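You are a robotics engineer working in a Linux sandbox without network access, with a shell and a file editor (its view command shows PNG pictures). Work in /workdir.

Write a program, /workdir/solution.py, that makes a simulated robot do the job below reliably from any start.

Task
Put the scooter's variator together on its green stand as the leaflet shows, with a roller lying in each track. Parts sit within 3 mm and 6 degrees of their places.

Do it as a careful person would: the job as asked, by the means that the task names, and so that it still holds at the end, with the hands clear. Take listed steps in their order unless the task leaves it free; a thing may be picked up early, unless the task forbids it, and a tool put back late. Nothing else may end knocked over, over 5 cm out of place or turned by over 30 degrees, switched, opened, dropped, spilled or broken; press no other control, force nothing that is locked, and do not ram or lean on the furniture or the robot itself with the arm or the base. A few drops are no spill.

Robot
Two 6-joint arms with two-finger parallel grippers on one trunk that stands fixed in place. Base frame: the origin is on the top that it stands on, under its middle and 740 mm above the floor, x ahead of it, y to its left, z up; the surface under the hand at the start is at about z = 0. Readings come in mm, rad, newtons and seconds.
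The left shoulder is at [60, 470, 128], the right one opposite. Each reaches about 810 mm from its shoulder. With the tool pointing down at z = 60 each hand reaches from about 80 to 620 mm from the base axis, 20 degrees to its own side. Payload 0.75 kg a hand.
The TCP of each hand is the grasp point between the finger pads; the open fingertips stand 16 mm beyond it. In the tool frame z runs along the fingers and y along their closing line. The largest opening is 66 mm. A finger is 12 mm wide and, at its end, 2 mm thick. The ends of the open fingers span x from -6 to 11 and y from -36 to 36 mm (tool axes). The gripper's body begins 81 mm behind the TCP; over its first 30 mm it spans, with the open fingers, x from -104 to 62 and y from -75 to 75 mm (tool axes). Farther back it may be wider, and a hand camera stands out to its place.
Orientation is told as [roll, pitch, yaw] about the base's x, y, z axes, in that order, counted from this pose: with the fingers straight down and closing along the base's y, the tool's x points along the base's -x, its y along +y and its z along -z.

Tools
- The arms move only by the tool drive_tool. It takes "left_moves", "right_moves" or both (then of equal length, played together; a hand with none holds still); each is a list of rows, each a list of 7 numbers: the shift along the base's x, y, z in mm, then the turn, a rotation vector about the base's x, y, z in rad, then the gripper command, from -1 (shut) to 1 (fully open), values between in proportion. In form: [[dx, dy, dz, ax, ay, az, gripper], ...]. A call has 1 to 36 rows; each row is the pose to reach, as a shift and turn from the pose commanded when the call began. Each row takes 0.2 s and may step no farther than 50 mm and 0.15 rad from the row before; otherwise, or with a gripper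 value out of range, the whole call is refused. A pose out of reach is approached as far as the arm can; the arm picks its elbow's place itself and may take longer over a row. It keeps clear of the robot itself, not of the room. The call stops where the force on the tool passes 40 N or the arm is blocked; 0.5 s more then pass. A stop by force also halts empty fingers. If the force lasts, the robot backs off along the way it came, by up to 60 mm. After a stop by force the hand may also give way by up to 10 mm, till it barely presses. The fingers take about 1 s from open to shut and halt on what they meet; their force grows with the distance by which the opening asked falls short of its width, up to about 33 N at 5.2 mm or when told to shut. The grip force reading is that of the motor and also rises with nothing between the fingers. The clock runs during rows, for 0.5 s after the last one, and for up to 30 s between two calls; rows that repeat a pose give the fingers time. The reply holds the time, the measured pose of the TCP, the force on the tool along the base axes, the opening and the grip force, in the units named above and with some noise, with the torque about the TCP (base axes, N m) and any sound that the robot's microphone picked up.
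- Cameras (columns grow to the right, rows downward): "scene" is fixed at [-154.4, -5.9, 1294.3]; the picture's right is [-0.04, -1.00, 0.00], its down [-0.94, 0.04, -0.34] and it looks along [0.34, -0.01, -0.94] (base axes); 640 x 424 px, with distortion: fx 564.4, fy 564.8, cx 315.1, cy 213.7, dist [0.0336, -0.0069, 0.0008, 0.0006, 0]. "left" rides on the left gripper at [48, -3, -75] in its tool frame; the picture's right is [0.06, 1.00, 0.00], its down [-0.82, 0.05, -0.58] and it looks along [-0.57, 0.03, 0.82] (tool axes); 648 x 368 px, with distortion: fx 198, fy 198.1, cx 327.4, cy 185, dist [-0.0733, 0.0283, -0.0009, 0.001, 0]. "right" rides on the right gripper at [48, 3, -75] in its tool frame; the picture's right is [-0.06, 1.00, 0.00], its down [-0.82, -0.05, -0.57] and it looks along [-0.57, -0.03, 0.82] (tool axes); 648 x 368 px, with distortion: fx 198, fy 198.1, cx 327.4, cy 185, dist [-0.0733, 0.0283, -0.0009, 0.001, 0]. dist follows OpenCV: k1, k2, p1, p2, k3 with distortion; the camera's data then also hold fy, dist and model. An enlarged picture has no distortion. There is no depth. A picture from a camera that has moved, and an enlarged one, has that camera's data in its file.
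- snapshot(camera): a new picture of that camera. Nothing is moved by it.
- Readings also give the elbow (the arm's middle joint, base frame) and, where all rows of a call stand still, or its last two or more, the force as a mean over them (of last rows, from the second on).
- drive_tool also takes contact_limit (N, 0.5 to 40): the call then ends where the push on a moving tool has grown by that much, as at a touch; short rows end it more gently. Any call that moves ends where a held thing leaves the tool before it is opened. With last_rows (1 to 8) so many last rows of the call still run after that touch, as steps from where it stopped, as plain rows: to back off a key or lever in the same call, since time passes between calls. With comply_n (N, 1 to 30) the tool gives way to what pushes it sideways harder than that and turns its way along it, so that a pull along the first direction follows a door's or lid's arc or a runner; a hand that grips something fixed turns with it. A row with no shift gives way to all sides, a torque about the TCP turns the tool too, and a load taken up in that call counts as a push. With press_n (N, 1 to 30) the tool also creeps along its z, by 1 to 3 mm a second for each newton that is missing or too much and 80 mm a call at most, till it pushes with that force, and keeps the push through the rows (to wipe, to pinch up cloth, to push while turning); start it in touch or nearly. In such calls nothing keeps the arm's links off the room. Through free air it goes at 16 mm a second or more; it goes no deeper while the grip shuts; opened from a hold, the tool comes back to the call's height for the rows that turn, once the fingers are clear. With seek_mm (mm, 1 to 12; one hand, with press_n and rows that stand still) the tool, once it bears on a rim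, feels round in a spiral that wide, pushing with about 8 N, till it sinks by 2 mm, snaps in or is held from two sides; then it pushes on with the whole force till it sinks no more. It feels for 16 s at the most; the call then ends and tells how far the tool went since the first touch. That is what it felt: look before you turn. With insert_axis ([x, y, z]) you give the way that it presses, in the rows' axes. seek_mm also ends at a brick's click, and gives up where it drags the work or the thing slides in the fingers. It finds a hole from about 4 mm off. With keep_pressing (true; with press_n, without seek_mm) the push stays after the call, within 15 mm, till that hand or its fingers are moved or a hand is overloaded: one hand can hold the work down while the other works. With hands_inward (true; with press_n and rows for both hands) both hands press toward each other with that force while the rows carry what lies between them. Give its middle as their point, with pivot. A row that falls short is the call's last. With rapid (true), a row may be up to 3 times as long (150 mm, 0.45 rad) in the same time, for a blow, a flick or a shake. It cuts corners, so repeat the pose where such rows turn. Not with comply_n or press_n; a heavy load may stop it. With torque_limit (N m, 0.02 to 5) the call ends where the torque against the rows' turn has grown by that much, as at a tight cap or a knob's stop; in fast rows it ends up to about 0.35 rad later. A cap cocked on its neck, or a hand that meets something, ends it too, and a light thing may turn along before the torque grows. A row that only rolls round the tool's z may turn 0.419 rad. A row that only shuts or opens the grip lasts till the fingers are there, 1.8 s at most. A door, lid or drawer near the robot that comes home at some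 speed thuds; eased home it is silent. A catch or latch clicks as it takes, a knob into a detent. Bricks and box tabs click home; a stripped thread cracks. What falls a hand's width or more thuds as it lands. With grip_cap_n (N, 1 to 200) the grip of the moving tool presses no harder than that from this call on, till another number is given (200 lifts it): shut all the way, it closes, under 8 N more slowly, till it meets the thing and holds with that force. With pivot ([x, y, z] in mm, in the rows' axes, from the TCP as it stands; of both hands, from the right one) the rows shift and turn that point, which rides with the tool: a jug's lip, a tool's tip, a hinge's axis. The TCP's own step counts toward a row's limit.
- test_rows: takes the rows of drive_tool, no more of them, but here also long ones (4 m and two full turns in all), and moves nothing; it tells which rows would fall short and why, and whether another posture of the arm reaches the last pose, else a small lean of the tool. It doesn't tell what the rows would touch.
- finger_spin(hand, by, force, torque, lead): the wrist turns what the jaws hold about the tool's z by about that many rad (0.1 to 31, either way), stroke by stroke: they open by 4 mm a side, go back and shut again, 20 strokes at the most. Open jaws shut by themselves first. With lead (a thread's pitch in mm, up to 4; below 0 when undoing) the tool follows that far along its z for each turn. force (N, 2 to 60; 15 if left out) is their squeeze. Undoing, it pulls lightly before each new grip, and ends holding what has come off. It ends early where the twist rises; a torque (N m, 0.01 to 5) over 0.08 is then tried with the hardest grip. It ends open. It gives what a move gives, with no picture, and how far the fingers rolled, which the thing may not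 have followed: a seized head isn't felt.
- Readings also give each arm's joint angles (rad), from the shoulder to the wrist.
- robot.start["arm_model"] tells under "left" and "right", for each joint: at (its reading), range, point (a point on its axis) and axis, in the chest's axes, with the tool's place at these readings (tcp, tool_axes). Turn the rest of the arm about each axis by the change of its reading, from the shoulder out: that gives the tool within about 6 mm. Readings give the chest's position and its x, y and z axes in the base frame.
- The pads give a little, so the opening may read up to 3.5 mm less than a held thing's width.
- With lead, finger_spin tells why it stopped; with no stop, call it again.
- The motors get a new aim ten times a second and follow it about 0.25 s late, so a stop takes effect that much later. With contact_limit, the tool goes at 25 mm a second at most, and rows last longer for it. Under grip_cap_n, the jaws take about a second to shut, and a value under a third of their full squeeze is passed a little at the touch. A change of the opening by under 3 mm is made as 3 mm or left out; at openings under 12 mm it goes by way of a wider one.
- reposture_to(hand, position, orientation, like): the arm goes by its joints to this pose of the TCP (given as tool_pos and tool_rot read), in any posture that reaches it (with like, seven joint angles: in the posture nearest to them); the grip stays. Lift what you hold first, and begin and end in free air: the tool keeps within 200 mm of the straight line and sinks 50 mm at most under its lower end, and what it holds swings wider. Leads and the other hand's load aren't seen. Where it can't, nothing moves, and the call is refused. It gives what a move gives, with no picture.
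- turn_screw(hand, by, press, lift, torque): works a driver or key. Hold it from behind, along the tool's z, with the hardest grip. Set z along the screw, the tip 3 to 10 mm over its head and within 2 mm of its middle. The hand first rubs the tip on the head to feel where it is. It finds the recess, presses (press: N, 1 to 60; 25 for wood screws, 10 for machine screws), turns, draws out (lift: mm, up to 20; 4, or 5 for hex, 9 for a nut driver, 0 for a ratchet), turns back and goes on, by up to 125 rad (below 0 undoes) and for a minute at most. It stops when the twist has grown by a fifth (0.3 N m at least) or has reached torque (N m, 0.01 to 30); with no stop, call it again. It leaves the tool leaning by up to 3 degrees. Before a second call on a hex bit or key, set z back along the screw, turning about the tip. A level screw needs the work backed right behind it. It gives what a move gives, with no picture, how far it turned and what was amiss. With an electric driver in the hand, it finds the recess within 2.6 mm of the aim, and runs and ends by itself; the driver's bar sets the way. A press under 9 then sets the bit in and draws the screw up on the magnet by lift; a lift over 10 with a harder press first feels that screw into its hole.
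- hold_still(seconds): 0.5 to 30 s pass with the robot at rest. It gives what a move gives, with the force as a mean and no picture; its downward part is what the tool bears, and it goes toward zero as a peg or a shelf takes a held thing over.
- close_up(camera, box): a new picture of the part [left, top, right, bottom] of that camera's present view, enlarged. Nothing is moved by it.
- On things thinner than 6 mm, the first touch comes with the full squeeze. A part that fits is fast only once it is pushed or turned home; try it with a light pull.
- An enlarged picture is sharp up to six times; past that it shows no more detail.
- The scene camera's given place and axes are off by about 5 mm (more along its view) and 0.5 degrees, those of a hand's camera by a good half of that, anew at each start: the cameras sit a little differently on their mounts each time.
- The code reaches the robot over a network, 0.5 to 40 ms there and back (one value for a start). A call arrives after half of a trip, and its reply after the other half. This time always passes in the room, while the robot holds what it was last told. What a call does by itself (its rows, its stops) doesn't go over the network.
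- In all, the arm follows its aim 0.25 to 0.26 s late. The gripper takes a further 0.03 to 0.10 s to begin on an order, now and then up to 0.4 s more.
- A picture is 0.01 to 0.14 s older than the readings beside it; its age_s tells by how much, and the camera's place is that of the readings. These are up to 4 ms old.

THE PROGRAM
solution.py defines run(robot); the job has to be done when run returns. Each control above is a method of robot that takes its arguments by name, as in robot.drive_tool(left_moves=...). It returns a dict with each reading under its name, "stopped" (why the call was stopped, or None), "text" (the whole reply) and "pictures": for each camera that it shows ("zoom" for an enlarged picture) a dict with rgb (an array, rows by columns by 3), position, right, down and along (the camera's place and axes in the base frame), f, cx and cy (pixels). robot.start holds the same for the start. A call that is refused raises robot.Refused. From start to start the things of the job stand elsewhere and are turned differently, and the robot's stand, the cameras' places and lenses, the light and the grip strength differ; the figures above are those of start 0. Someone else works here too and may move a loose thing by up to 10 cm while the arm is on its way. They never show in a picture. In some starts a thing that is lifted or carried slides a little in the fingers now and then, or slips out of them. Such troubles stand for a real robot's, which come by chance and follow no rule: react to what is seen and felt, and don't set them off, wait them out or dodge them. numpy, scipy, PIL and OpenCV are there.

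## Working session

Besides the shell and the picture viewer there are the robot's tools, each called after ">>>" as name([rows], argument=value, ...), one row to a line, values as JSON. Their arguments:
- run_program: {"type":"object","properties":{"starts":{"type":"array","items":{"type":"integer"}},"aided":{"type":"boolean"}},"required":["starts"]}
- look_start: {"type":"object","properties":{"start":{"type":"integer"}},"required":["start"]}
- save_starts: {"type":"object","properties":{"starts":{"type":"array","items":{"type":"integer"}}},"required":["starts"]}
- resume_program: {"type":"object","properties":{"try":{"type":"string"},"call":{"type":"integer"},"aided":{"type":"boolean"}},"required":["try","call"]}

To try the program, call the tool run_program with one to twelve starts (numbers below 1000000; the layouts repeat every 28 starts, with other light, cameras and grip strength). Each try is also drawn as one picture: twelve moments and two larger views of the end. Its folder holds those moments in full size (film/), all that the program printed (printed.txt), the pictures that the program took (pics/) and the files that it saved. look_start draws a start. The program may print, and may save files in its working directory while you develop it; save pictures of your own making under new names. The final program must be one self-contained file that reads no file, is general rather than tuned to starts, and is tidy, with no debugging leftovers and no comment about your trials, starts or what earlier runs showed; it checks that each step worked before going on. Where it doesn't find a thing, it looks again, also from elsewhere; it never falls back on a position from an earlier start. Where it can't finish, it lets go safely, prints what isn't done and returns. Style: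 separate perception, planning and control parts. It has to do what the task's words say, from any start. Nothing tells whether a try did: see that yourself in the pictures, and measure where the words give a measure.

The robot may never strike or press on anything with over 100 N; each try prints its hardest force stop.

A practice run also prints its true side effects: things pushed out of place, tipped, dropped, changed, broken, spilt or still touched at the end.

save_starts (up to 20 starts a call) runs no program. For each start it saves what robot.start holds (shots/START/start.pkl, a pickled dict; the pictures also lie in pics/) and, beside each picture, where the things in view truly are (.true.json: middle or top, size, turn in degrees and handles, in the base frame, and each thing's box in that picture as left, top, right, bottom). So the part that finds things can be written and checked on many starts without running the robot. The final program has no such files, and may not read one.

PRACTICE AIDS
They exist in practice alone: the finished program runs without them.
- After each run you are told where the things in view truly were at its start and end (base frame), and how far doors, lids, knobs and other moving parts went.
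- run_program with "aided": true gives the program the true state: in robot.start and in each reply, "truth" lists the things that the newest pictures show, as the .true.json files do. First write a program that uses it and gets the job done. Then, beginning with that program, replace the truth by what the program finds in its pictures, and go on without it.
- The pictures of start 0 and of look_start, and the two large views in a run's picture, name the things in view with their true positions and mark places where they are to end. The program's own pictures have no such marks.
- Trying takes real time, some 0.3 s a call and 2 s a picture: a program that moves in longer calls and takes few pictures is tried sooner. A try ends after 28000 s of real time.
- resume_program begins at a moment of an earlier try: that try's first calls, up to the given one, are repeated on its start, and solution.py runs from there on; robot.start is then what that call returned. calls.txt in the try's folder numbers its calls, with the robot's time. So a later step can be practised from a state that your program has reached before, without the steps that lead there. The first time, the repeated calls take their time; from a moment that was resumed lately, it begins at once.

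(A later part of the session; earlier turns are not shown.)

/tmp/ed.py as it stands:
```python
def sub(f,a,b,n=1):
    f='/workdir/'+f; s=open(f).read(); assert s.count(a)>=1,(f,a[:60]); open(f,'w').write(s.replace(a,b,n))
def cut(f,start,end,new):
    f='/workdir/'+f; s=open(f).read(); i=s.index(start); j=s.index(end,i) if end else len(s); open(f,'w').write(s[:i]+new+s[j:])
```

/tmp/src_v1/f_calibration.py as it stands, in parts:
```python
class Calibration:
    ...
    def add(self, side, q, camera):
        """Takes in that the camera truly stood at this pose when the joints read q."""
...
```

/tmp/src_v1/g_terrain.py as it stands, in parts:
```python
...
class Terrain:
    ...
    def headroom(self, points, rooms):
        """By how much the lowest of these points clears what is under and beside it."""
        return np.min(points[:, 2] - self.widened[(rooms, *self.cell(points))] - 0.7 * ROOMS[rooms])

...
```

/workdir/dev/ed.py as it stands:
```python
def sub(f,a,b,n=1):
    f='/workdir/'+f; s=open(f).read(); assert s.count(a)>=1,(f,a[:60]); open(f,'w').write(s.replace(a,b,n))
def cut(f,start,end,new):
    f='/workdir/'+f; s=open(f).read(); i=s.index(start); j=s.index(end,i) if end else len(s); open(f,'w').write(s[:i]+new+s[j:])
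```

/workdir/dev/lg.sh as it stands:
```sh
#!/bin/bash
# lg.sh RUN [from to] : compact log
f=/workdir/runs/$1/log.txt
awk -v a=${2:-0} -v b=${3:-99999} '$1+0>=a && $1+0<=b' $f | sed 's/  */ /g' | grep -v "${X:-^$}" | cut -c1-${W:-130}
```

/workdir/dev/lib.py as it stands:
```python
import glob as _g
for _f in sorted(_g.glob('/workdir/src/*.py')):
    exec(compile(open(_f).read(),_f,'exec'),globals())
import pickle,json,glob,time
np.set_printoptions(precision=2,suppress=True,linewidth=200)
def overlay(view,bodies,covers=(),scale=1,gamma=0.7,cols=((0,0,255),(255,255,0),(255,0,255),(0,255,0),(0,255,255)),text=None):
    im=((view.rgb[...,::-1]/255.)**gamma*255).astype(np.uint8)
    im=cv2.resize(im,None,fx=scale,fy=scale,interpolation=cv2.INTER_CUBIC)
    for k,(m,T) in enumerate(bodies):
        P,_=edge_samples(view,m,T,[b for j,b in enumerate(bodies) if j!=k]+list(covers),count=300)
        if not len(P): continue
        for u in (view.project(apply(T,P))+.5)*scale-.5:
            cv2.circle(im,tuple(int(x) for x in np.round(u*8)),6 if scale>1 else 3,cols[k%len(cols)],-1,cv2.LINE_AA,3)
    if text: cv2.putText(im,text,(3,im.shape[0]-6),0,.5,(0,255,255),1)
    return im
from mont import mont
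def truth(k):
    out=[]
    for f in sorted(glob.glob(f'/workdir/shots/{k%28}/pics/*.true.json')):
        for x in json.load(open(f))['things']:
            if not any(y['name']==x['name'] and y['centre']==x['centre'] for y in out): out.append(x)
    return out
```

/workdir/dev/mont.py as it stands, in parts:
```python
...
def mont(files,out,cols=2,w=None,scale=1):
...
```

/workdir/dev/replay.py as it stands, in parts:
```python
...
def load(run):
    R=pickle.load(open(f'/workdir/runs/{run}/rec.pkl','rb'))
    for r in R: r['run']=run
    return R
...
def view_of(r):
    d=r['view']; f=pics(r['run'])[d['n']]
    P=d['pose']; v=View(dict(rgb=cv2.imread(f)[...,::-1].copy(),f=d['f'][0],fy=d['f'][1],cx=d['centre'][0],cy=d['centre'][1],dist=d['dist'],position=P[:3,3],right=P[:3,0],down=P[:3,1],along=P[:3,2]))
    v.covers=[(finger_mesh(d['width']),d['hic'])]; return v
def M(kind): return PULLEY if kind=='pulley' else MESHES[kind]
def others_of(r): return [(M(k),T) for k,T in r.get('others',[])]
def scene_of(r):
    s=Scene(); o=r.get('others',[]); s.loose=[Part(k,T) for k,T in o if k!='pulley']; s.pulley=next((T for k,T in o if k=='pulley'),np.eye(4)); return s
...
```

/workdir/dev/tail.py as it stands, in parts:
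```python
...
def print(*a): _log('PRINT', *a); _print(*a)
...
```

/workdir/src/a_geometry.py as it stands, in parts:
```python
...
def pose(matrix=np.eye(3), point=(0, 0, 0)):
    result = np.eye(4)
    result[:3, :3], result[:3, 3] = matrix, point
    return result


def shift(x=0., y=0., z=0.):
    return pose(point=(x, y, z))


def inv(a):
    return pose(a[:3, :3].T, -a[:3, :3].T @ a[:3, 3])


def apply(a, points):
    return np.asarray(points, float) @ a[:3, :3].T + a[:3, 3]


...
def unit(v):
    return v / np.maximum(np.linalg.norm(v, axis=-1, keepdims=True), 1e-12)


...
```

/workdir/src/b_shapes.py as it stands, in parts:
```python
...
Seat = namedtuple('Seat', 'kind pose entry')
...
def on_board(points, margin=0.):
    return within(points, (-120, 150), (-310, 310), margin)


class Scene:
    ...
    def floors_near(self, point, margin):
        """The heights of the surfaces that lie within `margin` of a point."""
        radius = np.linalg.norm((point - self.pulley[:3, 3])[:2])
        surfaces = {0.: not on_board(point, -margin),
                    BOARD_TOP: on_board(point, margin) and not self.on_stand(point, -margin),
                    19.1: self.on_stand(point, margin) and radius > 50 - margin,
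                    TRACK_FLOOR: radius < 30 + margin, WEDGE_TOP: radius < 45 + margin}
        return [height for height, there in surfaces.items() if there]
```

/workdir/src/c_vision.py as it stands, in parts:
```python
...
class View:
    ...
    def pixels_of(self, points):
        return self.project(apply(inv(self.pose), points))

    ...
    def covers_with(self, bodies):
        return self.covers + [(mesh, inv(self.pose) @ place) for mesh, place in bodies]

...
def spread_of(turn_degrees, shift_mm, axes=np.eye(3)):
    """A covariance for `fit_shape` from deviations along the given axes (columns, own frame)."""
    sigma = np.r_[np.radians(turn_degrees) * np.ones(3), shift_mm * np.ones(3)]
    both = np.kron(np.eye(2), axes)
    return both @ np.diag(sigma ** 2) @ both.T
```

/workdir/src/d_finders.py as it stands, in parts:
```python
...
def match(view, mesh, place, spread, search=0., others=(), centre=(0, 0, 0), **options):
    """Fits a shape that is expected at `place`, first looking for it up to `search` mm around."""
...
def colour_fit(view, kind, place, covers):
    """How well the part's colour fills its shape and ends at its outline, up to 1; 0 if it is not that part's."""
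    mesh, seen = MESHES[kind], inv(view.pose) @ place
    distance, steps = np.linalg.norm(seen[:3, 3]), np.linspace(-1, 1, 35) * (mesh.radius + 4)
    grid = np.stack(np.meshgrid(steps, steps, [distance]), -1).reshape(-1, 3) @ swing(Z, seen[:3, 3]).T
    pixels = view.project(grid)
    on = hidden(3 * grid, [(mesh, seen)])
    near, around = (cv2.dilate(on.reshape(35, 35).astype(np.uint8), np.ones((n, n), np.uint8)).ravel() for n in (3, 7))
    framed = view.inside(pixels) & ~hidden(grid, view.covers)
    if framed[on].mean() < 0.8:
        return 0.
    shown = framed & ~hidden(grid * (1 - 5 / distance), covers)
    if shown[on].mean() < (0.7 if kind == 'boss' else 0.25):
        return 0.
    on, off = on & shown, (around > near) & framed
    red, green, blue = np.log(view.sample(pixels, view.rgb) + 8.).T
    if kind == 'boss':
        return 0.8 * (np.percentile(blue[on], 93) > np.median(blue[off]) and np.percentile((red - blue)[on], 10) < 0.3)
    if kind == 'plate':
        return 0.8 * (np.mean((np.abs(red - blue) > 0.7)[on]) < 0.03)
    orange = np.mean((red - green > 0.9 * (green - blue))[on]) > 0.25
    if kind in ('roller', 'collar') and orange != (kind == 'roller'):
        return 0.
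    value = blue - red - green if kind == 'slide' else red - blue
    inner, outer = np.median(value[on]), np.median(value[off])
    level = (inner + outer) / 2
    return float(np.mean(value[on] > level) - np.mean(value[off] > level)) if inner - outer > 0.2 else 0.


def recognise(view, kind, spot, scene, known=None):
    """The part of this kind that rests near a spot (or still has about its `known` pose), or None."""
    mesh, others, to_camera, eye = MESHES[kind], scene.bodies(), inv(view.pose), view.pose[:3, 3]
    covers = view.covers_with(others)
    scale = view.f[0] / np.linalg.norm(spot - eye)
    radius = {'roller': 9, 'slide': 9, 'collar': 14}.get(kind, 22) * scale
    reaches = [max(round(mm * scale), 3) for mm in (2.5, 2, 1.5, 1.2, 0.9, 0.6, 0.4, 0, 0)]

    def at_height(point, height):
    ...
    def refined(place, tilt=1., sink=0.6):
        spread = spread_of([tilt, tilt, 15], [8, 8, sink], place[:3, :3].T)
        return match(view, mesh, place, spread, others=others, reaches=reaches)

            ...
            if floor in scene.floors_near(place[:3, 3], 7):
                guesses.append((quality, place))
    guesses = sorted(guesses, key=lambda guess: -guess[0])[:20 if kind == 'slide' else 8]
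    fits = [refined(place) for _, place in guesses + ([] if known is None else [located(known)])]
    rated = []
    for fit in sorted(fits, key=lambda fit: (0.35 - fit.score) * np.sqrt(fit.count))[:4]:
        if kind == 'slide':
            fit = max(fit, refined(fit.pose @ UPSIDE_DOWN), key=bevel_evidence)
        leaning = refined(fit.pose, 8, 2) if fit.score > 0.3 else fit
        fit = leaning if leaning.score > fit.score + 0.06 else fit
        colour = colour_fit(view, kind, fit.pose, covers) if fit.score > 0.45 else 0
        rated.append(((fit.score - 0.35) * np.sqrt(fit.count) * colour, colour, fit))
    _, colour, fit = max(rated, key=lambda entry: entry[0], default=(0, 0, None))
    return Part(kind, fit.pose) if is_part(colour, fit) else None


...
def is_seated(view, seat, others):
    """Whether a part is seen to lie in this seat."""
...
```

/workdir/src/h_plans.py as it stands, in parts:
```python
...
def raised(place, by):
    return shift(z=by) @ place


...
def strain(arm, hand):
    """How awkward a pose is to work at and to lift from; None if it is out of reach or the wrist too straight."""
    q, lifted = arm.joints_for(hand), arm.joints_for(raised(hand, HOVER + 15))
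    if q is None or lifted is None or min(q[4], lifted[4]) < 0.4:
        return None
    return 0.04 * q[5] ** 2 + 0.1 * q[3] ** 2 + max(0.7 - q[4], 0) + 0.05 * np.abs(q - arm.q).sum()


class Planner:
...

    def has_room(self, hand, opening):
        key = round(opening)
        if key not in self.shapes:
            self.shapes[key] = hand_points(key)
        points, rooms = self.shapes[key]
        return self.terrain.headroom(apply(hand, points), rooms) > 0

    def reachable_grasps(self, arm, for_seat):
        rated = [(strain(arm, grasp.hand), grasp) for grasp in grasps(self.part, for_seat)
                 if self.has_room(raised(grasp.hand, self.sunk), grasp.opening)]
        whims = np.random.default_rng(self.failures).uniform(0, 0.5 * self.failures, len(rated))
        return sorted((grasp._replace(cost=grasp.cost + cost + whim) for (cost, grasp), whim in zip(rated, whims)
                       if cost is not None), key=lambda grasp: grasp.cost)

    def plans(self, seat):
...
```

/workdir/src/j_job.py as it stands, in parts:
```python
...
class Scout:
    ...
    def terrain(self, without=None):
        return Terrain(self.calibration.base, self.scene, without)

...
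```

View /tmp/a.png

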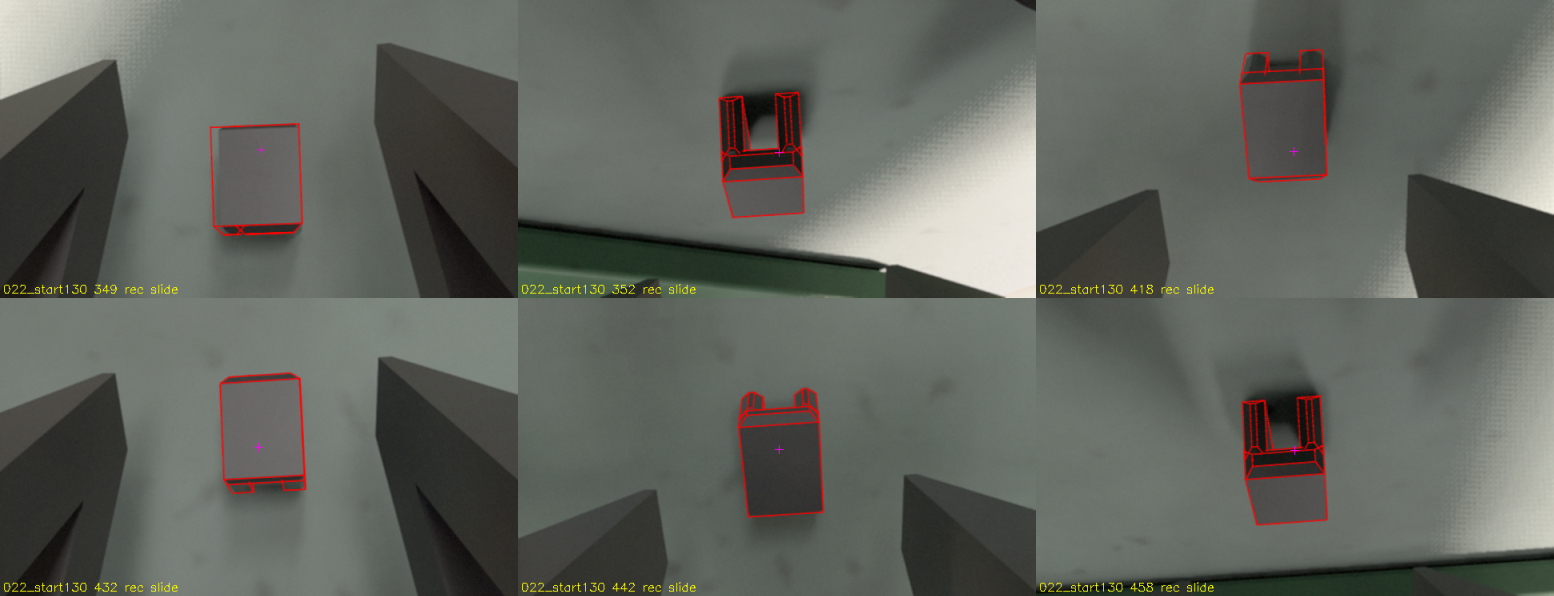

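```bash
cd /workdir; n=$(grep "do not get round" runs/022_start113/log.txt | head -1 | awk '{print $1}'); X='test_rows\|pulley' dev/lg.sh 022_start113 $((n-7)) $((n+45)) | head -56; grep -B4 "no way" runs/022_start127/log.txt | cut -c1-140; cd dev;  OMP_NUM_THREADS=1 python replay.py 022_start130:264,273 022_start113:$((n-3))
```

```text
262 375 seat slide True (-0.2,-0.4,-0.0) (0.4,0.3,1.4) best 0.74 n 591
263 375 PLAN slide right lean 30 open 22 cost 0.71 tips (100,284,15) spot (-3,-124,9) way 1
264 381 down (0.9,0.7,0.7) bias (0,-4,6,-0,2,1)
265 381 hov slide (100,283,16) -> (103.1,284.4,15.1) z(-0.0,-0.0,1.0) yaw -126 fit 0.77 615 col 0.58
266 381 PLAN slide right lean 30 open 22 cost 0.53 tips (104,285,14) spot (-3,-124,9) way 1
267 386 trim (-0.22,-0.38,0.04)
267 386 align (-0.2,-0.6,0.0) 4.0 (2.0,0.4,-0.1)
268 389 lower (1.4,1.7,12.6) z 26.4 F (-6,-9,-1)
268 389 PRINT Setback: the fingers do not get round a slide
271 391 PLAN slide right lean 30 open 22 cost 0.55 tips (104,285,14) spot (-3,-124,9) way 1
272 395 down (0.7,0.8,0.2) bias (0,2,-4,0,7,0)
273 395 hov slide (103,284,15) -> (102.7,284.0,14.4) z(-0.0,-0.0,1.0) yaw -126 fit 0.75 633 col 0.60
273 395 PLAN slide right lean 30 open 22 cost 0.91 tips (103,285,13) spot (-3,-124,9) way 2
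274 400 trim (0.28,0.44,0.02)
274 400 align (0.0,0.2,0.0) 1.2 (0.2,-0.0,-0.0)
275 403 lower (1.6,0.5,12.2) z 25.3 F (-5,-8,5)
275 403 PRINT Setback: the fingers do not get round a slide
278 405 PLAN slide right lean 30 open 22 cost 0.85 tips (102,283,16) spot (-3,-124,9) way 1
279 408 down (1.1,-0.6,3.9) bias (0,2,2,0,-3,0)
280 408 hov slide (103,284,14) -> (102.8,283.9,14.5) z(-0.0,-0.0,1.0) yaw -126 fit 0.78 632 col 0.61
280 408 PLAN slide right lean 30 open 22 cost 0.54 tips (103,285,13) spot (-3,-124,9) way 1
281 414 trim (-0.28,-1.11,-0.05)
281 414 align (-0.0,-0.7,-0.1) 7.3 (0.8,-0.3,0.1)
282 417 lower (1.4,1.7,12.8) z 26.0 F (2,4,6)
282 417 PRINT Setback: the fingers do not get round a slide
286 424 PLAN slide left lean -20 open 22 cost 0.65 tips (103,284,13) spot (-102,175,9) way 1
287 430 down (-1.7,1.2,-1.5) bias (0,0,-2,-0,-1,-3)
288 430 hov slide (103,284,15) -> (97.9,284.2,14.1) z(0.0,0.0,1.0) yaw -126 fit 0.82 697 col 0.68
289 430 PLAN slide left lean -30 open 22 cost 0.66 tips (98,285,13) spot (-102,175,9) way 2
290 435 down (-0.5,-0.5,-0.3) bias (0,-1,-2,-0,-2,-4)
290 435 align (0.5,0.5,0.0) -0.3 (0.1,-0.1,-0.0)
291 437 lower (-0.9,0.3,-1.0) z 11.9 F (-3,4,-1)
292 438 grip 0.0 -> 10.2
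294 443 down (-2.5,-0.4,-1.3) bias (0,-1,-3,-0,-1,-4)
295 443 held slide d(0.8,0.1,-0.6) turn(-0.2,-0.1,-0.3) w 10.2 best 0.81
296 445 lower (0.3,0.2,-0.4) z 13.5 F (2,-16,2)
297 446 grip 18.1 -> 18.3
300 453 PLAN slide right lean 0 open 22 cost 0.15 tips (-101,175,17) spot False way 1
301 457 down (-1.3,-1.3,-0.2) bias (0,0,-1,0,-2,0)
302 457 hov slide (-101,175,16) -> (-96.8,177.2,14.7) z(-0.0,0.0,1.0) yaw -130 fit 0.76 772 col 0.72
303 457 PLAN slide right lean 0 open 22 cost 0.01 tips (-97,177,16) spot False way 1
304 461 down (0.3,1.1,-1.1) bias (0,-1,0,0,-1,0)
305 464 trim (-0.18,-0.08,-0.06)
305 464 align (-0.1,-0.2,-0.1) -0.7 (-0.2,-0.2,0.1)
306 467 lower (0.4,0.1,0.4) z 16.0 F (-1,-2,-0)
307 468 grip 0.0 -> 10.2
309 472 down (1.4,-1.0,1.4) bias (0,-0,1,0,-1,0)
310 472 held slide d(2.0,0.0,-0.0) turn(-0.9,0.3,0.0) w 10.2 best 0.76
312 475 down (0.8,-1.3,-0.1) bias (0,1,0,0,-1,0)
313 475 held slide d(-0.0,-0.0,-0.1) turn(0.1,-0.0,0.1) w 10.2 best 0.80
182   235  HOME roller True
183   237  grip 16.4 -> 16.8
185   238  pulley (0.8,0.1,0.3) -0.0 0.73 446
186   238 seat roller True (-0.5,1.1,0.3) (0.5,0.3,-0.9) best 0.92 n 376
186   238 PRINT Setback: there is no way to take a roller
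```

```bash
cd /workdir/dev; OMP_NUM_THREADS=1 python replay.py 022_start130:264,273 022_start113:265,273,280,288
```

```text
(no output)
```

View /tmp/a.png

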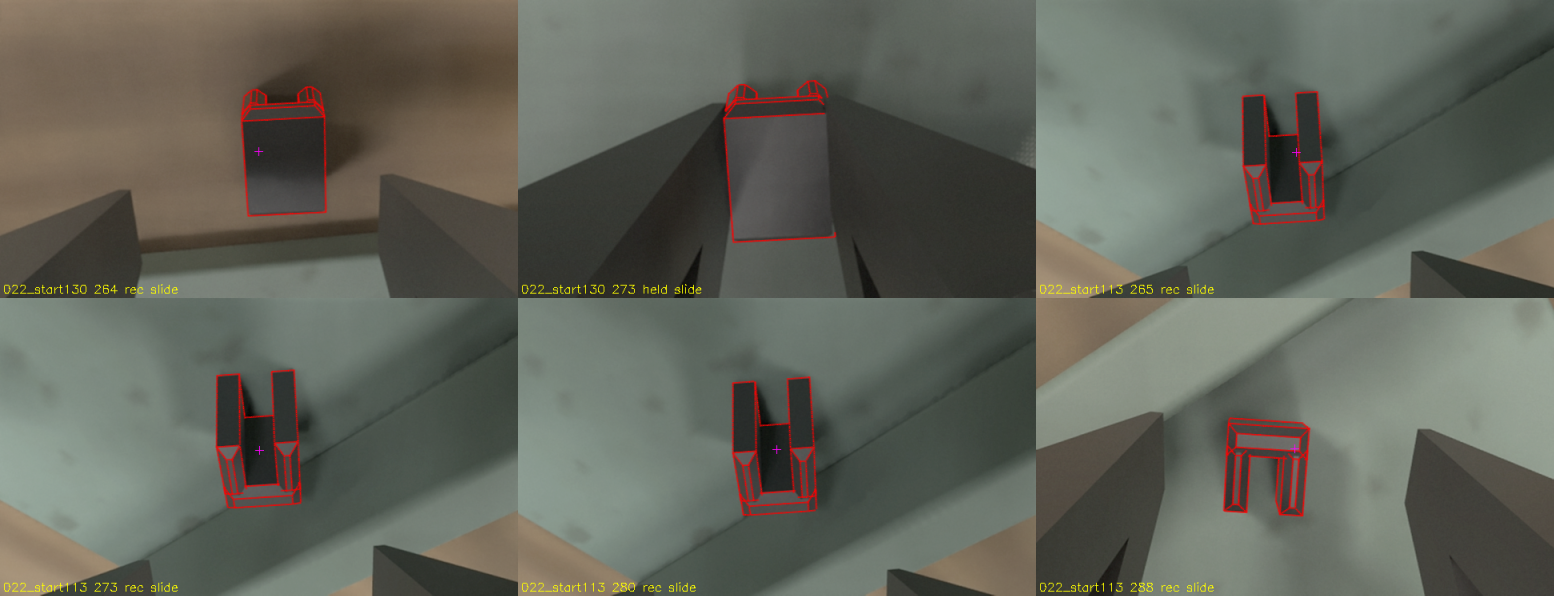

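```bash
cd /workdir/dev; OMP_NUM_THREADS=1 python - <<'E'
from replay import *
ims=[]
for run,n in (('022_start113',265),('022_start113',288),('021_start105',239)):
    r=[r for r in load(run) if r['view']['n']==n][0]; v=view_of(r)
    im=overlay(v,[(M(r['kind']),inv(v.pose)@r['out'])],v.covers,gamma=0.55)
    for y,z,c in ((299,9.2,(255,0,0)),(299,29,(0,255,255)),(311,29,(0,0,255))):
        P=np.c_[np.linspace(-120,150,300),np.full(300,y),np.full(300,z)]
        for u in v.pixels_of(P)[apply(inv(v.pose),P)[:,2]>20]: cv2.circle(im,tuple(int(x) for x in np.clip(u,-9999,9999)),1,c,-1)
    ims.append(im)
mont(ims,'/tmp/a.png',3,scale=0.8)
E
```

```text
(no output)
```

View /tmp/a.png

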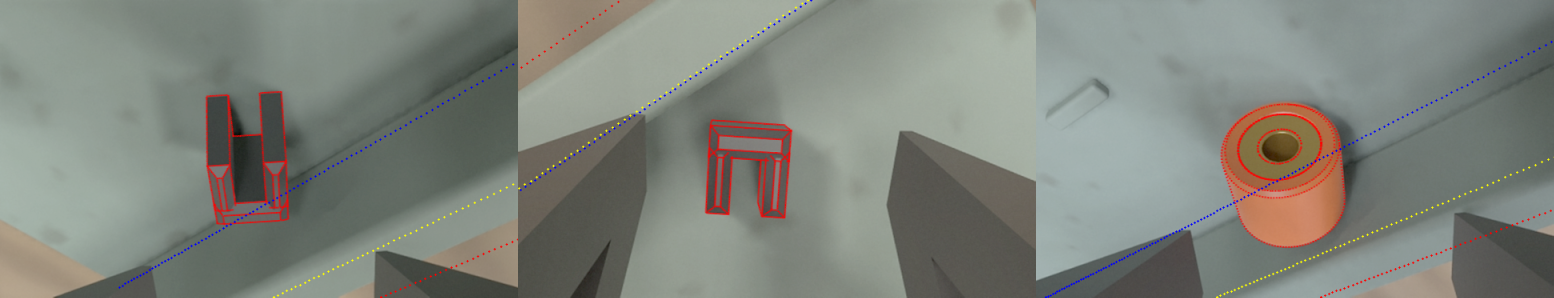

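```bash
cd /workdir/dev; cat > t_depth.py <<'E'
from replay import *
for run in sys.argv[1:]:
    R=load(run)
    for i,r in enumerate(R[:-1]):
        h=R[i+1]
        if r['op']=='rec' and r['known'] is not None and r['out'] is not None and h['op']=='held' and h['out'] is not None:
            v=view_of(r); P=r['out']; m=M(r['kind']); o=others_of(r); eye=v.pose[:3,3]; ray=unit(P[:3,3]-eye)
            fits=[match(v,m,shift(*(d*ray))@P,spread_of([1,1,15],[8,8,6],P[:3,:3].T),others=o,reaches=(8,6,5,4,3,3)) for d in (-4,0,4)]
            f=max(fits,key=lambda f:f.score); f0=match(v,m,P,spread_of(.1,.05),others=o,reaches=(3,3))
            d=inv(h['hand'])@h['out']; e=d[:3,3]-h['exp'][:3,3]
            print(run,r['view']['n'],r['kind'],'%.2f -> %.2f'%(f0.score,f.score),'free depth %.1f'%((f.pose[:3,3]-P[:3,3])@ray),'held along ray %.1f'%(e@[-.42,0,.9]),P[:3,3].round())
E
OMP_NUM_THREADS=1 python t_depth.py 022_start130 022_start113 022_start120 022_start137 021_start105 022_start126 > /tmp/o; awk '{ if ($9>1.5||$9<-1.5||$13>1.5||$13<-1.5) print }' /tmp/o | cut -c5-; awk '{a+=$13^2; b+=($13-$9)^2; n++} END {print n, sqrt(a/n), sqrt(b/n)}' /tmp/o
```

```text
start130 133 roller 0.73 -> 0.73 free depth -0.0 held along ray 2.0 [-107.  182.   19.]
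start130 182 roller 0.65 -> 0.72 free depth -3.2 held along ray -2.2 [-73. 227.  18.]
start130 264 slide 0.73 -> 0.73 free depth -0.0 held along ray 5.9 [169.  89.   6.]
start113 157 roller 0.71 -> 0.71 free depth -0.2 held along ray -2.1 [-33. 249.  16.]
start113 226 slide 0.87 -> 0.87 free depth 0.0 held along ray -3.6 [131. 223.  15.]
start105 57 boss 0.46 -> 0.75 free depth -3.2 held along ray -3.3 [-149.   89.    9.]
start105 370 slide 0.82 -> 0.83 free depth 0.0 held along ray -3.2 [163. 322.   7.]
start126 106 roller 0.94 -> 0.94 free depth -0.0 held along ray -2.9 [-136.  204.   10.]
start126 251 slide 0.56 -> 0.61 free depth -0.3 held along ray -2.2 [160. 256.   6.]
95 1.20044 1.11704
```

```bash
cd /workdir; grep "rec roller\|hov roller\|PLAN roller\|PRINT" runs/022_start127/log.txt | grep -v None | cut -c1-130 | head -34
```

```text
 19    13 rec roller (-76,251,14) -> (-76.6,250.8,18.6) z(1.0,0.0,-0.0) yaw -176 fit 0.73 277 col 0.96
 20    13 rec roller (-33,182,14) -> (-36.6,182.8,17.5) z(0.9,0.4,-0.0) yaw -78 fit 0.56 374 col 0.92
 21    13 rec roller (-121,262,14) -> (-121.2,268.9,8.7) z(-1.0,0.3,-0.0) yaw -27 fit 0.59 327 col 0.91
 22    13 rec roller (-113,155,14) -> (-110.6,156.1,10.0) z(-0.4,0.9,-0.1) yaw -50 fit 0.61 415 col 0.98
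 32    19 rec roller (-120,-115,14) -> (-116.6,-112.7,18.4) z(-0.8,0.6,-0.0) yaw -39 fit 0.66 356 col 0.96
 33    19 rec roller (-105,-10,14) -> (-108.1,-10.1,18.0) z(0.4,0.9,0.1) yaw 67 fit 0.62 360 col 0.96
 77    73 PLAN roller right lean 0 open 25 cost 0.09 tips (-117,-113,21) spot False way 2
 79    78 hov roller (-117,-113,18) -> (-115.4,-114.4,18.3) z(-0.8,0.6,0.0) yaw 132 fit 0.88 606 col 0.99
 79    78 PLAN roller right lean 0 open 25 cost 0.02 tips (-115,-114,21) spot False way 1
 98   103 PLAN roller right lean 0 open 25 cost 0.20 tips (-108,-10,21) spot False way 2
100   107 hov roller (-108,-10,18) -> (-107.0,-12.6,18.3) z(0.4,0.9,-0.0) yaw -24 fit 0.89 373 col 0.99
100   107 PLAN roller right lean 0 open 25 cost 0.10 tips (-107,-13,21) spot False way 1
120   137 PLAN roller right lean 0 open 25 cost 0.14 tips (-111,156,13) spot False way 1
122   141 hov roller (-111,156,10) -> (-106.4,152.8,16.2) z(-0.3,0.9,0.0) yaw 86 fit 0.67 707 col 0.99
123   141 PLAN roller right lean 0 open 25 cost 0.06 tips (-106,153,19) spot False way 1
143   172 PLAN roller right lean 10 open 25 cost 0.29 tips (-36,182,20) spot False way 1
145   176 hov roller (-37,183,17) -> (-34.4,184.2,17.8) z(0.9,0.4,-0.0) yaw -129 fit 0.84 367 col 0.95
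145   176 PLAN roller right lean 10 open 25 cost 0.22 tips (-34,184,21) spot False way 1
166   209 PLAN roller right lean 20 open 25 cost 0.52 tips (-77,250,21) spot False way 1
168   214 hov roller (-77,251,19) -> (-75.3,253.0,16.7) z(1.0,0.0,-0.0) yaw -103 fit 0.84 352 col 0.99
169   214 PLAN roller right lean 20 open 25 cost 0.36 tips (-75,252,20) spot False way 1
186   238 PRINT Setback: there is no way to take a roller
193   247 rec roller (-117,267,14) -> (-117.0,261.5,10.9) z(-1.0,0.3,0.0) yaw 99 fit 0.58 430 col 1.00
195   251 PLAN roller right lean 20 open 25 cost 0.63 tips (-117,260,14) spot False way 1
197   256 hov roller (-117,261,11) -> (-117.3,262.4,15.6) z(-0.9,0.3,-0.0) yaw -89 fit 0.83 373 col 0.99
198   256 PLAN roller right lean 20 open 25 cost 0.44 tips (-118,261,18) spot False way 1
380   555 PRINT The variator is put together.
```

```bash
cd /workdir/dev; python - <<'E'
from ed import *
f='src/d_finders.py'
cut(f,"    value = blue - red - green if kind","def recognise",'''    value = red - blue
    if kind == 'slide':
        hue = np.c_[red - green, blue - green]
        value = 3 * np.linalg.norm(hue - np.median(hue[off], axis=0), axis=1) - green
    inner, outer = np.median(value[on]), np.median(value[off])
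    level = min((inner + outer) / 2, outer + 0.3) if kind == 'slide' else (inner + outer) / 2
    grey = kind != 'slide' or np.median(np.abs(red - blue)[on]) < 0.3
    return float(np.mean(value[on] > level) - np.mean(value[off] > level)) if grey and inner - outer > 0.2 else 0.


''')
sub(f,'''        leaning = refined(fit.pose, 8, 2) if fit.score > 0.3 else fit
        fit = leaning if leaning.score > fit.score + 0.06 else fit
''','''        depths = (0,) if known is None else (0, -3, 3)
        starts = [shift(*depth * unit(spot - eye)) @ fit.pose for depth in depths if fit.score > 0.3]
        leaning = max((refined(start, 8, 2) for start in starts), key=lambda fit: fit.score, default=fit)
        fit = leaning if leaning.score > fit.score + 0.06 else fit
''')
sub('src/b_shapes.py',"{0.: not on_board(point, -margin),","{0.: not on_board(point, 7 - margin),")
f='src/h_plans.py'
sub(f,'''    return 0.04 * q[5] ** 2 + 0.1 * q[3] ** 2 + max(0.7 - q[4], 0) + 0.05''','''    return 0.04 * q[5] ** 2 + 0.1 * q[3] ** 2 + max(0.7 - q[4], 0) + max(1 - q[2], 0) + 0.05''')
sub(f,'''    def has_room(self, hand, opening):
''','''    def has_room(self, hand, opening, least=0):
''')
sub(f,"return self.terrain.headroom(apply(hand, points), rooms) > 0","return self.terrain.headroom(apply(hand, points), np.maximum(rooms, least)) > 0")
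sub(f,'''        return sorted((grasp._replace(cost=grasp.cost + cost + whim) for (cost, grasp), whim in zip(rated, whims)
                       if cost is not None), key=lambda grasp: grasp.cost)
''','''        return sorted((grasp._replace(cost=grasp.cost + cost + whim + 0.7 * self.is_cramped(grasp))
                       for (cost, grasp), whim in zip(rated, whims) if cost is not None), key=lambda grasp: grasp.cost)

    def is_cramped(self, grasp):
        return not self.has_room(raised(grasp.hand, self.sunk + 2.2), grasp.opening, 1)
''')
E
cat > t_col.py <<'E'
from replay import *
import lib
last={}
_ip=lib.is_part
def ip(c,f): last['c'],last['f']=c,f; return _ip(c,f)
lib.is_part=ip
KN={'slide piece':'slide'}
for run in sys.argv[1:]:
    R=load(run); good=[r['out'][:3,3] for r in R if r['op']=='rec' and r['kind']=='slide' and r['out'] is not None and r['known'] is not None]
    k=int(run.split('start')[1]); tr=truth(k); C=np.array([x for x in tr if x['name']=='variator pulley'][0]['centre'])*[1,1,0]
    good+=[np.array(x['centre'])-C for x in tr if x['name'] in KN]
    seen=set()
    for r in R:
        if r['op']=='rec' and r['kind']=='slide':
            key=(tuple((r['spot']/15).round()),tuple((r['view']['pose'][:3,3]/30).round()))
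            if key in seen: continue
            seen.add(key)
            p=recognise(view_of(r),'slide',r['spot'],scene_of(r),r['known']); f=last['f']
            exp=min(np.linalg.norm((g-r['spot'])[:2]) for g in good)<20 or r['known'] is not None
            if f and (exp or last['c']>0): print(run[4:],r['view']['n'],'H' if r['known'] is not None else '-',int(exp),int(p is not None),'%.2f %d %.2f'%(f.score,f.count,last['c']),flush=True)
        if r['op']=='seat' and r['kind']=='slide':
            v=view_of(r); print(run[4:],r['view']['n'],'S',1,int(is_seated(v,Seat('slide',r['seat'],0),others_of(r))),'0 0 %.2f'%colour_fit(v,'slide',r['out'],v.covers_with(others_of(r))))
E
(OMP_NUM_THREADS=1 python t_col.py 022_start130 022_start113 022_start120 022_start123 021_start102 > /tmp/o1 2>&1 &  OMP_NUM_THREADS=1 python t_col.py 022_start126 022_start127 022_start129 022_start137 021_start98 >/tmp/o2 2>&1; wait); cat /tmp/o1 /tmp/o2 | awk '$4!=$5 || ($4==1 && $8<0.62)' | head -50; cat /tmp/o1 /tmp/o2 | wc -l
```

```text
start130 26 - 1 1 0.80 269 0.59
start130 264 H 1 1 0.73 459 0.58
start130 741 S 1 1 0 0 0.57
start130 984 H 1 1 0.75 755 0.52
start130 1046 S 1 1 0 0 0.57
start130 1053 - 0 1 0.79 222 0.62
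start130 1159 S 1 0 0 0 0.00
start130 1163 S 1 0 0 0 0.00
start130 1167 S 1 0 0 0 0.00
start130 1196 - 1 0 0.50 85 0.00
start130 1212 - 0 1 0.76 175 0.52
start130 1288 H 1 0 0.55 377 0.69
start120 25 - 1 1 0.71 225 0.53
start120 33 - 0 1 0.58 246 0.79
start120 305 H 1 1 0.74 798 0.57
start123 224 H 1 0 0.06 401 0.00
start126 55 - 1 0 0.58 160 0.72
start127 318 S 1 1 0 0 0.59
start129 27 - 1 0 0.79 158 0.00
start129 248 S 1 1 0 0 0.53
start129 266 H 1 0 0.12 459 0.00
start129 293 S 1 1 0 0 0.42
start129 330 S 1 0 0 0 0.39
start129 343 S 1 1 0 0 0.51
start137 352 S 1 1 0 0 0.61
start98 27 - 0 1 0.73 197 0.91
start98 65 - 1 0 0.59 211 0.66
start98 949 S 1 1 0 0 0.56
start98 1413 S 1 1 0 0 0.60
191
```

```bash
cd /workdir/dev; python - <<'E'
from ed import *
f='src/d_finders.py'
sub(f,"value = 3 * np.linalg.norm(hue - np.median(hue[off], axis=0), axis=1) - green","value = -green - 3 * np.linalg.norm(hue - np.median(hue[on], axis=0), axis=1)")
E
(OMP_NUM_THREADS=1 python t_col.py 022_start130 022_start113 022_start120 022_start123 021_start102 > /tmp/o1 2>&1 &  OMP_NUM_THREADS=1 python t_col.py 022_start126 022_start127 022_start129 022_start137 021_start98 >/tmp/o2 2>&1; wait); cat /tmp/o1 /tmp/o2 | awk '$4!=$5 || ($4==1 && $8<0.62)' | head -50;  OMP_NUM_THREADS=1 python t_view.py 022_start130:1288,1053,1212,264 022_start120:33 022_start126:55
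```

```text
start130 312 - 0 1 0.64 254 0.73
start130 713 - 1 0 0.67 211 0.49
start130 769 - 0 1 0.62 247 0.68
start130 984 H 1 1 0.75 755 0.59
start130 1053 - 0 1 0.80 212 0.78
start130 1057 - 0 1 0.63 238 0.69
start130 1159 S 1 0 0 0 0.00
start130 1163 S 1 0 0 0 0.00
start130 1167 S 1 0 0 0 0.00
start130 1173 - 0 1 0.77 217 0.65
start130 1174 - 0 1 0.71 199 0.60
start130 1196 - 1 0 0.50 85 0.00
start130 1211 - 0 1 0.75 192 0.53
start130 1212 - 0 1 0.76 175 0.69
start120 33 - 0 1 0.58 246 0.80
start123 224 H 1 0 0.06 401 0.00
start129 27 - 1 0 0.79 158 0.00
start129 266 H 1 0 0.12 459 0.00
start129 293 S 1 1 0 0 0.51
start129 343 S 1 1 0 0 0.57
start98 27 - 0 1 0.73 197 0.88
1288 True 0.55 377 0.81 [  -2.81 -125.48   14.6 ] x [ 0.   -0.1  -0.99] z [ 0.03  0.99 -0.1 ]
1053 True 0.80 212 0.78 [31.6  18.51 61.34] x [ 0.86  0.51 -0.01] z [0.   0.01 1.  ]
1212 True 0.76 175 0.69 [29.99 18.15 61.37] x [0.86 0.51 0.  ] z [-0.  0.  1.]
264 True 0.74 459 0.77 [168.55  89.42   6.16] x [-0.01 -0.   -1.  ] z [ 1.   -0.05 -0.01]
33 True 0.58 246 0.80 [ -44.6  -202.61   16.75] x [ 0.5   0.86 -0.11] z [ 0.84 -0.45  0.29]
55 True 0.58 160 0.82 [160.78 252.23   5.4 ] x [ 0.17  0.99 -0.01] z [ 0.99 -0.17 -0.01]
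```

View /tmp/a.png

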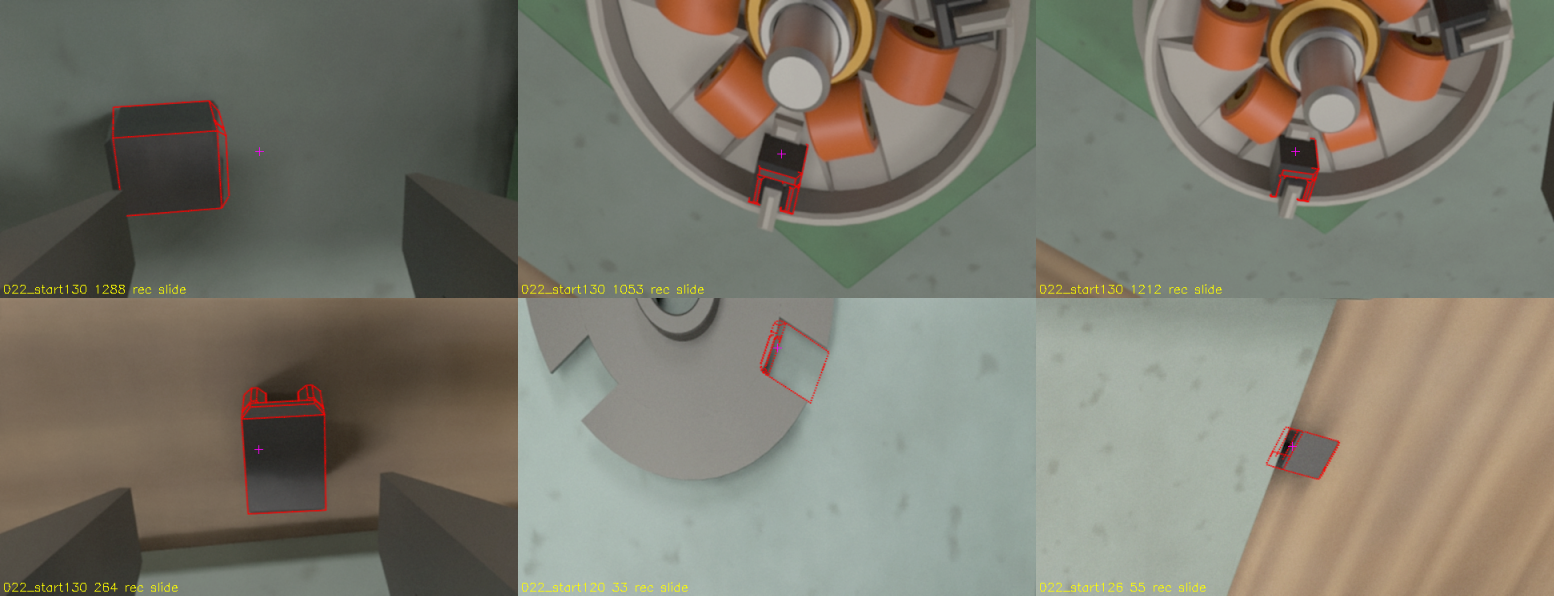

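```bash
cd /workdir/dev; python - <<'E'
from ed import *
f='src/d_finders.py'
cut(f,"    value = red - blue\n","def recognise",'''    value = 0.5 * red + 2.5 * blue - 4 * green if kind == 'slide' else red - blue
    inner, outer = np.median(value[on]), np.median(value[off])
    level = min((inner + outer) / 2, outer + 0.35) if kind == 'slide' else (inner + outer) / 2
    return float(np.mean(value[on] > level) - np.mean(value[off] > level)) if inner - outer > 0.2 else 0.


''')
E
(OMP_NUM_THREADS=1 python t_col.py 022_start130 022_start113 022_start120 022_start123 021_start102 > /tmp/o1 2>&1 &  OMP_NUM_THREADS=1 python t_col.py 022_start126 022_start127 022_start129 022_start137 021_start98 >/tmp/o2 2>&1; wait); cat /tmp/o1 /tmp/o2 | awk '$4!=$5 || ($4==1 && $8<0.62)' | head -50
```

```text
start130 312 - 0 1 0.64 254 0.72
start130 619 - 0 1 0.65 141 0.85
start130 741 S 1 1 0 0 0.59
start130 769 - 0 1 0.62 247 0.68
start130 984 H 1 1 0.75 755 0.58
start130 1053 - 0 1 0.80 212 0.77
start130 1057 - 0 1 0.63 238 0.71
start130 1159 S 1 0 0 0 0.00
start130 1163 S 1 0 0 0 0.00
start130 1167 S 1 0 0 0 0.00
start130 1173 - 0 1 0.77 217 0.69
start130 1174 - 0 1 0.71 199 0.75
start130 1196 - 1 0 0.50 85 0.00
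start130 1211 - 0 1 0.75 192 0.69
start130 1212 - 0 1 0.76 175 0.74
start123 224 H 1 0 0.06 401 0.00
start126 55 - 1 0 0.58 160 0.73
start129 27 - 1 0 0.79 158 0.00
start129 266 H 1 0 0.12 459 0.00
start129 293 S 1 1 0 0 0.53
start129 343 S 1 1 0 0 0.58
start98 27 - 0 1 0.73 197 0.89
```

```bash
cd /workdir/dev; OMP_NUM_THREADS=1 python t_view.py 022_start130:312,619,769,1057,1173,1174
```

```text
312 True 0.64 254 0.72 [-23.29  32.8   59.27] x [ 0.5  -0.85 -0.18] z [0.86 0.5  0.02]
619 True 0.65 141 0.85 [-175.51  165.11    6.97] x [0.35 0.94 0.01] z [ 0.01 -0.01  1.  ]
769 True 0.62 247 0.68 [-23.33  33.    59.58] x [ 0.51 -0.84 -0.18] z [0.86 0.51 0.01]
1057 True 0.63 238 0.71 [-22.36  32.85  57.89] x [ 0.5  -0.85 -0.14] z [0.86 0.5  0.06]
1173 True 0.77 217 0.69 [29.84 17.76 61.49] x [0.87 0.5  0.02] z [-0.01 -0.01  1.  ]
1174 True 0.71 199 0.75 [-31.74  17.46  61.49] x [-0.86  0.5   0.  ] z [-0.   -0.01  1.  ]
```

View /tmp/a.png

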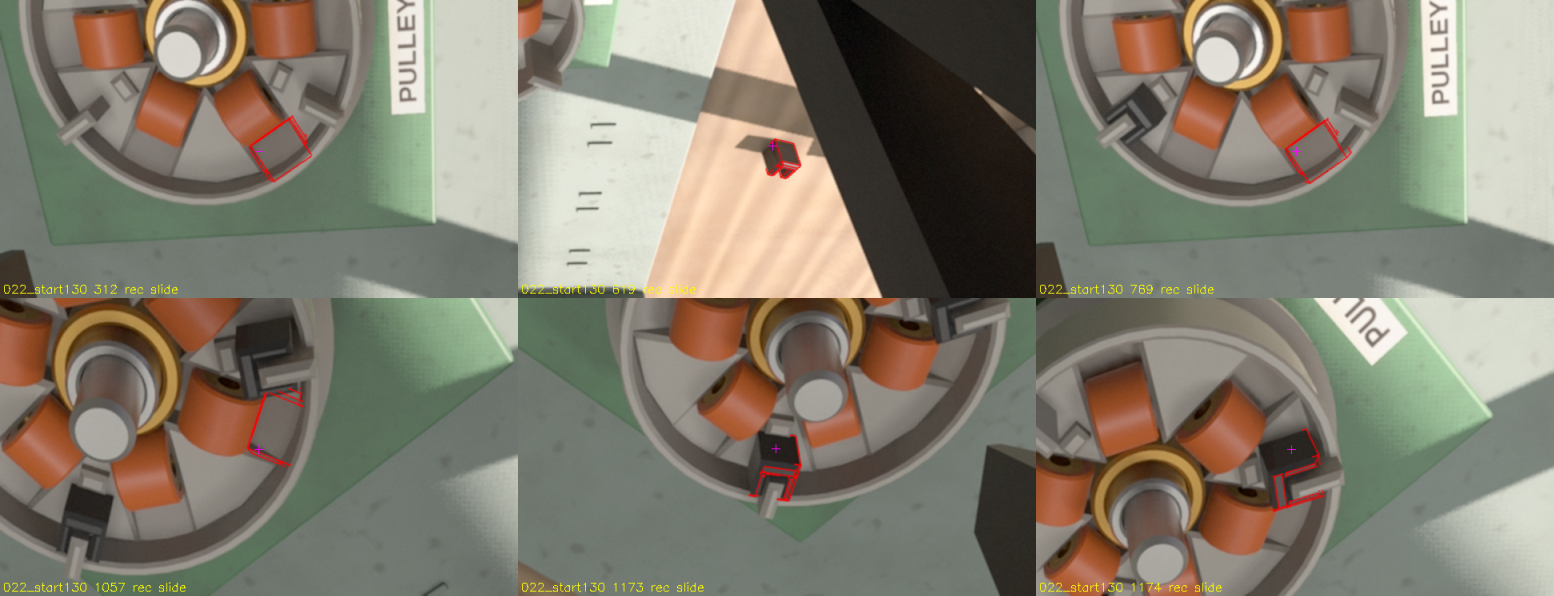

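```bash
cd /workdir; grep -h "rec slide" runs/022_*/log.txt runs/021_*/log.txt| grep -v None | awk -F'[(,)]' '$8>30' | cut -c1-120 | head -20
```

```text
1023  1271 rec slide (-12,46,14) -> (-22.9,33.0,60.6) z(0.9,0.5,0.2) yaw -59 fit 0.69 285 col 0.59
1053  1317 rec slide (51,29,14) -> (31.6,18.5,61.3) z(0.0,0.0,1.0) yaw 30 fit 0.80 212 col 0.73
1173  1442 rec slide (47,41,14) -> (29.8,17.8,61.5) z(-0.0,-0.0,1.0) yaw 30 fit 0.77 217 col 0.62
1174  1442 rec slide (-27,40,14) -> (-31.7,17.5,61.5) z(-0.0,-0.0,1.0) yaw 150 fit 0.71 199 col 0.71
1211  1475 rec slide (-25,42,14) -> (-31.7,18.0,61.4) z(-0.0,-0.0,1.0) yaw 150 fit 0.75 192 col 0.66
1212  1475 rec slide (50,42,14) -> (30.0,18.1,61.4) z(-0.0,0.0,1.0) yaw 31 fit 0.76 175 col 0.68
1223  1496 rec slide (-27,55,14) -> (-34.2,18.6,61.2) z(-0.0,-0.0,1.0) yaw 150 fit 0.81 143 col 0.90
1295  1568 rec slide (-25,55,14) -> (-33.8,18.6,61.1) z(-0.0,-0.0,1.0) yaw 149 fit 0.81 154 col 0.90
```

```bash
cd /workdir/dev; python - <<'E'
from ed import *
f='src/d_finders.py'
cut(f,"    value = 0.5 * red + 2.5","def recognise",'''    value, on_pulley = red - blue, place[2, 3] > 40
    if kind == 'slide':
        value = -(red + green) / 2 if on_pulley else 0.5 * red + 2.5 * blue - 4 * green
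    inner, outer = np.median(value[on]), np.median(value[off])
    level = min((inner + outer) / 2, outer + 0.35) if kind == 'slide' else (inner + outer) / 2
    return float(np.mean(value[on] > level) - np.mean(value[off] > level)) if inner - outer > 0.2 else 0.


''')
sub(f,'''        rated.append(((fit.score - 0.35)''','''        colour = max(colour, 0.7 * (kind == 'slide' and known is not None))
        rated.append(((fit.score - 0.35)''')
E
(OMP_NUM_THREADS=1 python t_col.py 022_start130 022_start113 022_start120 022_start123 021_start102 > /tmp/o1 2>&1 &  OMP_NUM_THREADS=1 python t_col.py 022_start126 022_start127 022_start129 022_start137 021_start98 >/tmp/o2 2>&1; wait); cat /tmp/o1 /tmp/o2 | awk '$4!=$5 || ($4==1 && $8<0.6)' | head -50; (OMP_NUM_THREADS=1 python t_plan.py $(seq 0 13) > /tmp/o1 & OMP_NUM_THREADS=1 python t_plan.py $(seq 14 27) > /tmp/o2; wait); cat /tmp/o1 /tmp/o2 | cut -c1-110
```

```text
start130 312 - 0 1 0.65 191 0.72
start130 381 - 0 1 0.74 106 0.88
start130 619 - 0 1 0.65 141 0.85
start130 741 S 1 1 0 0 0.58
start130 768 - 0 1 0.72 112 0.67
start130 895 - 0 1 0.69 112 0.68
start130 1053 - 0 1 0.80 212 0.78
start130 1159 S 1 0 0 0 0.00
start130 1163 S 1 0 0 0 0.00
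start130 1167 S 1 0 0 0 0.00
start130 1173 - 0 1 0.77 217 0.68
start130 1174 - 0 1 0.71 199 0.61
start130 1196 - 1 0 0.50 85 0.00
start130 1211 - 0 1 0.75 192 0.54
start130 1212 - 0 1 0.76 175 0.72
start123 224 H 1 0 0.06 401 0.70
start126 55 - 1 0 0.58 160 0.73
start127 318 S 1 1 0 0 0.52
start127 331 S 1 1 0 0 0.58
start129 27 - 1 0 0.79 158 0.00
start129 266 H 1 0 0.12 459 0.70
start129 293 S 1 1 0 0 0.50
start129 330 S 1 1 0 0 0.46
start129 343 S 1 1 0 0 0.54
start98 27 - 0 1 0.73 197 0.89
start98 1413 S 1 1 0 0 0.58
0: b r r r r+20 L r r+45 L s L s L+10 s p R+10 c | 17s
1: b r-20 r r r r-20 r+40 s R+30 s L-10 s p c | 10s
2: b r r+50 r-30 r+20 r+40 r+40 s L s L s p L c | 14s
3: b r r r r r+10 r+20 s L-20 s L s p c | 10s
4: b r r r r r-30n r+30n s L s L s p c | 11s
5: b r r r r L-40 r r-45 s L s L s p c | 16s
6: b r r R r r+30 r+40 L-20 r R+30 s L s L-40 s p c | 15s
7: b r r R-40 r r r+10 r+20 s s L-10 s p c | 8s
8: b r r-20 r r+20 r+30 L r s L s L+10 s p c | 12s
9: b r r r+30 r+30 L r L r L s L+20 s L s p c | 15s
10: b R-40 r r R-40 r r-45 L-10 r r+40n L+10 s L s L-20 s p c | 18s
11: b r r r r r+20 R+20 r s L+20 s L s p c | 11s
12: b r-20 L-40 r r r+10 L r L r s L s L s p c | 20s
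13: b r R-40 r r r+20 L r r+40 s L s L s p c | 13s
14: b r r r r+10 r+30 r+45n R+10 s L R+45 s L s p c | 15s
15: b r r r r+10 r+20 r+20 s L s L+10 s p c | 10s
16: b r r r R-10 r r+10 L-10 r s L s L s p c | 14s
17: b r r r r r+30 L+20 r s L s L s p c | 13s
18: b r r r r r-10 R+30 r R+20 R-40 s L s R+20 s p c | 15s
19: b r r r+20 r+20 L r L r s L s L s p c | 15s
20: R-20 b r r+20 L-30 r r+10 L r L r s L s L s p c | 17s
21: R+40 b r r R-40 r r r+30 R+40 r s L s L s p c | 15s
22: R-40 b r r r r r+10 r+20 s R+20 s L s p c | 15s
23: R-40 b r r r+20 r L-40 r L r s L s L-20 s p R+10 c | 17s
24: b r r r r r+10 r+30 s L+20 s L s p c | 8s
25: b r+20 r r+40 r-10 r+40 L r s L s L s p c | 13s
26: b r R-40 r r r r+40 L-10 r s L s L-10 s p c | 11s
27: R-40 b r r R-30 r r L-40 r r+30 R+10 s L-40n s L s p c | 17s
```

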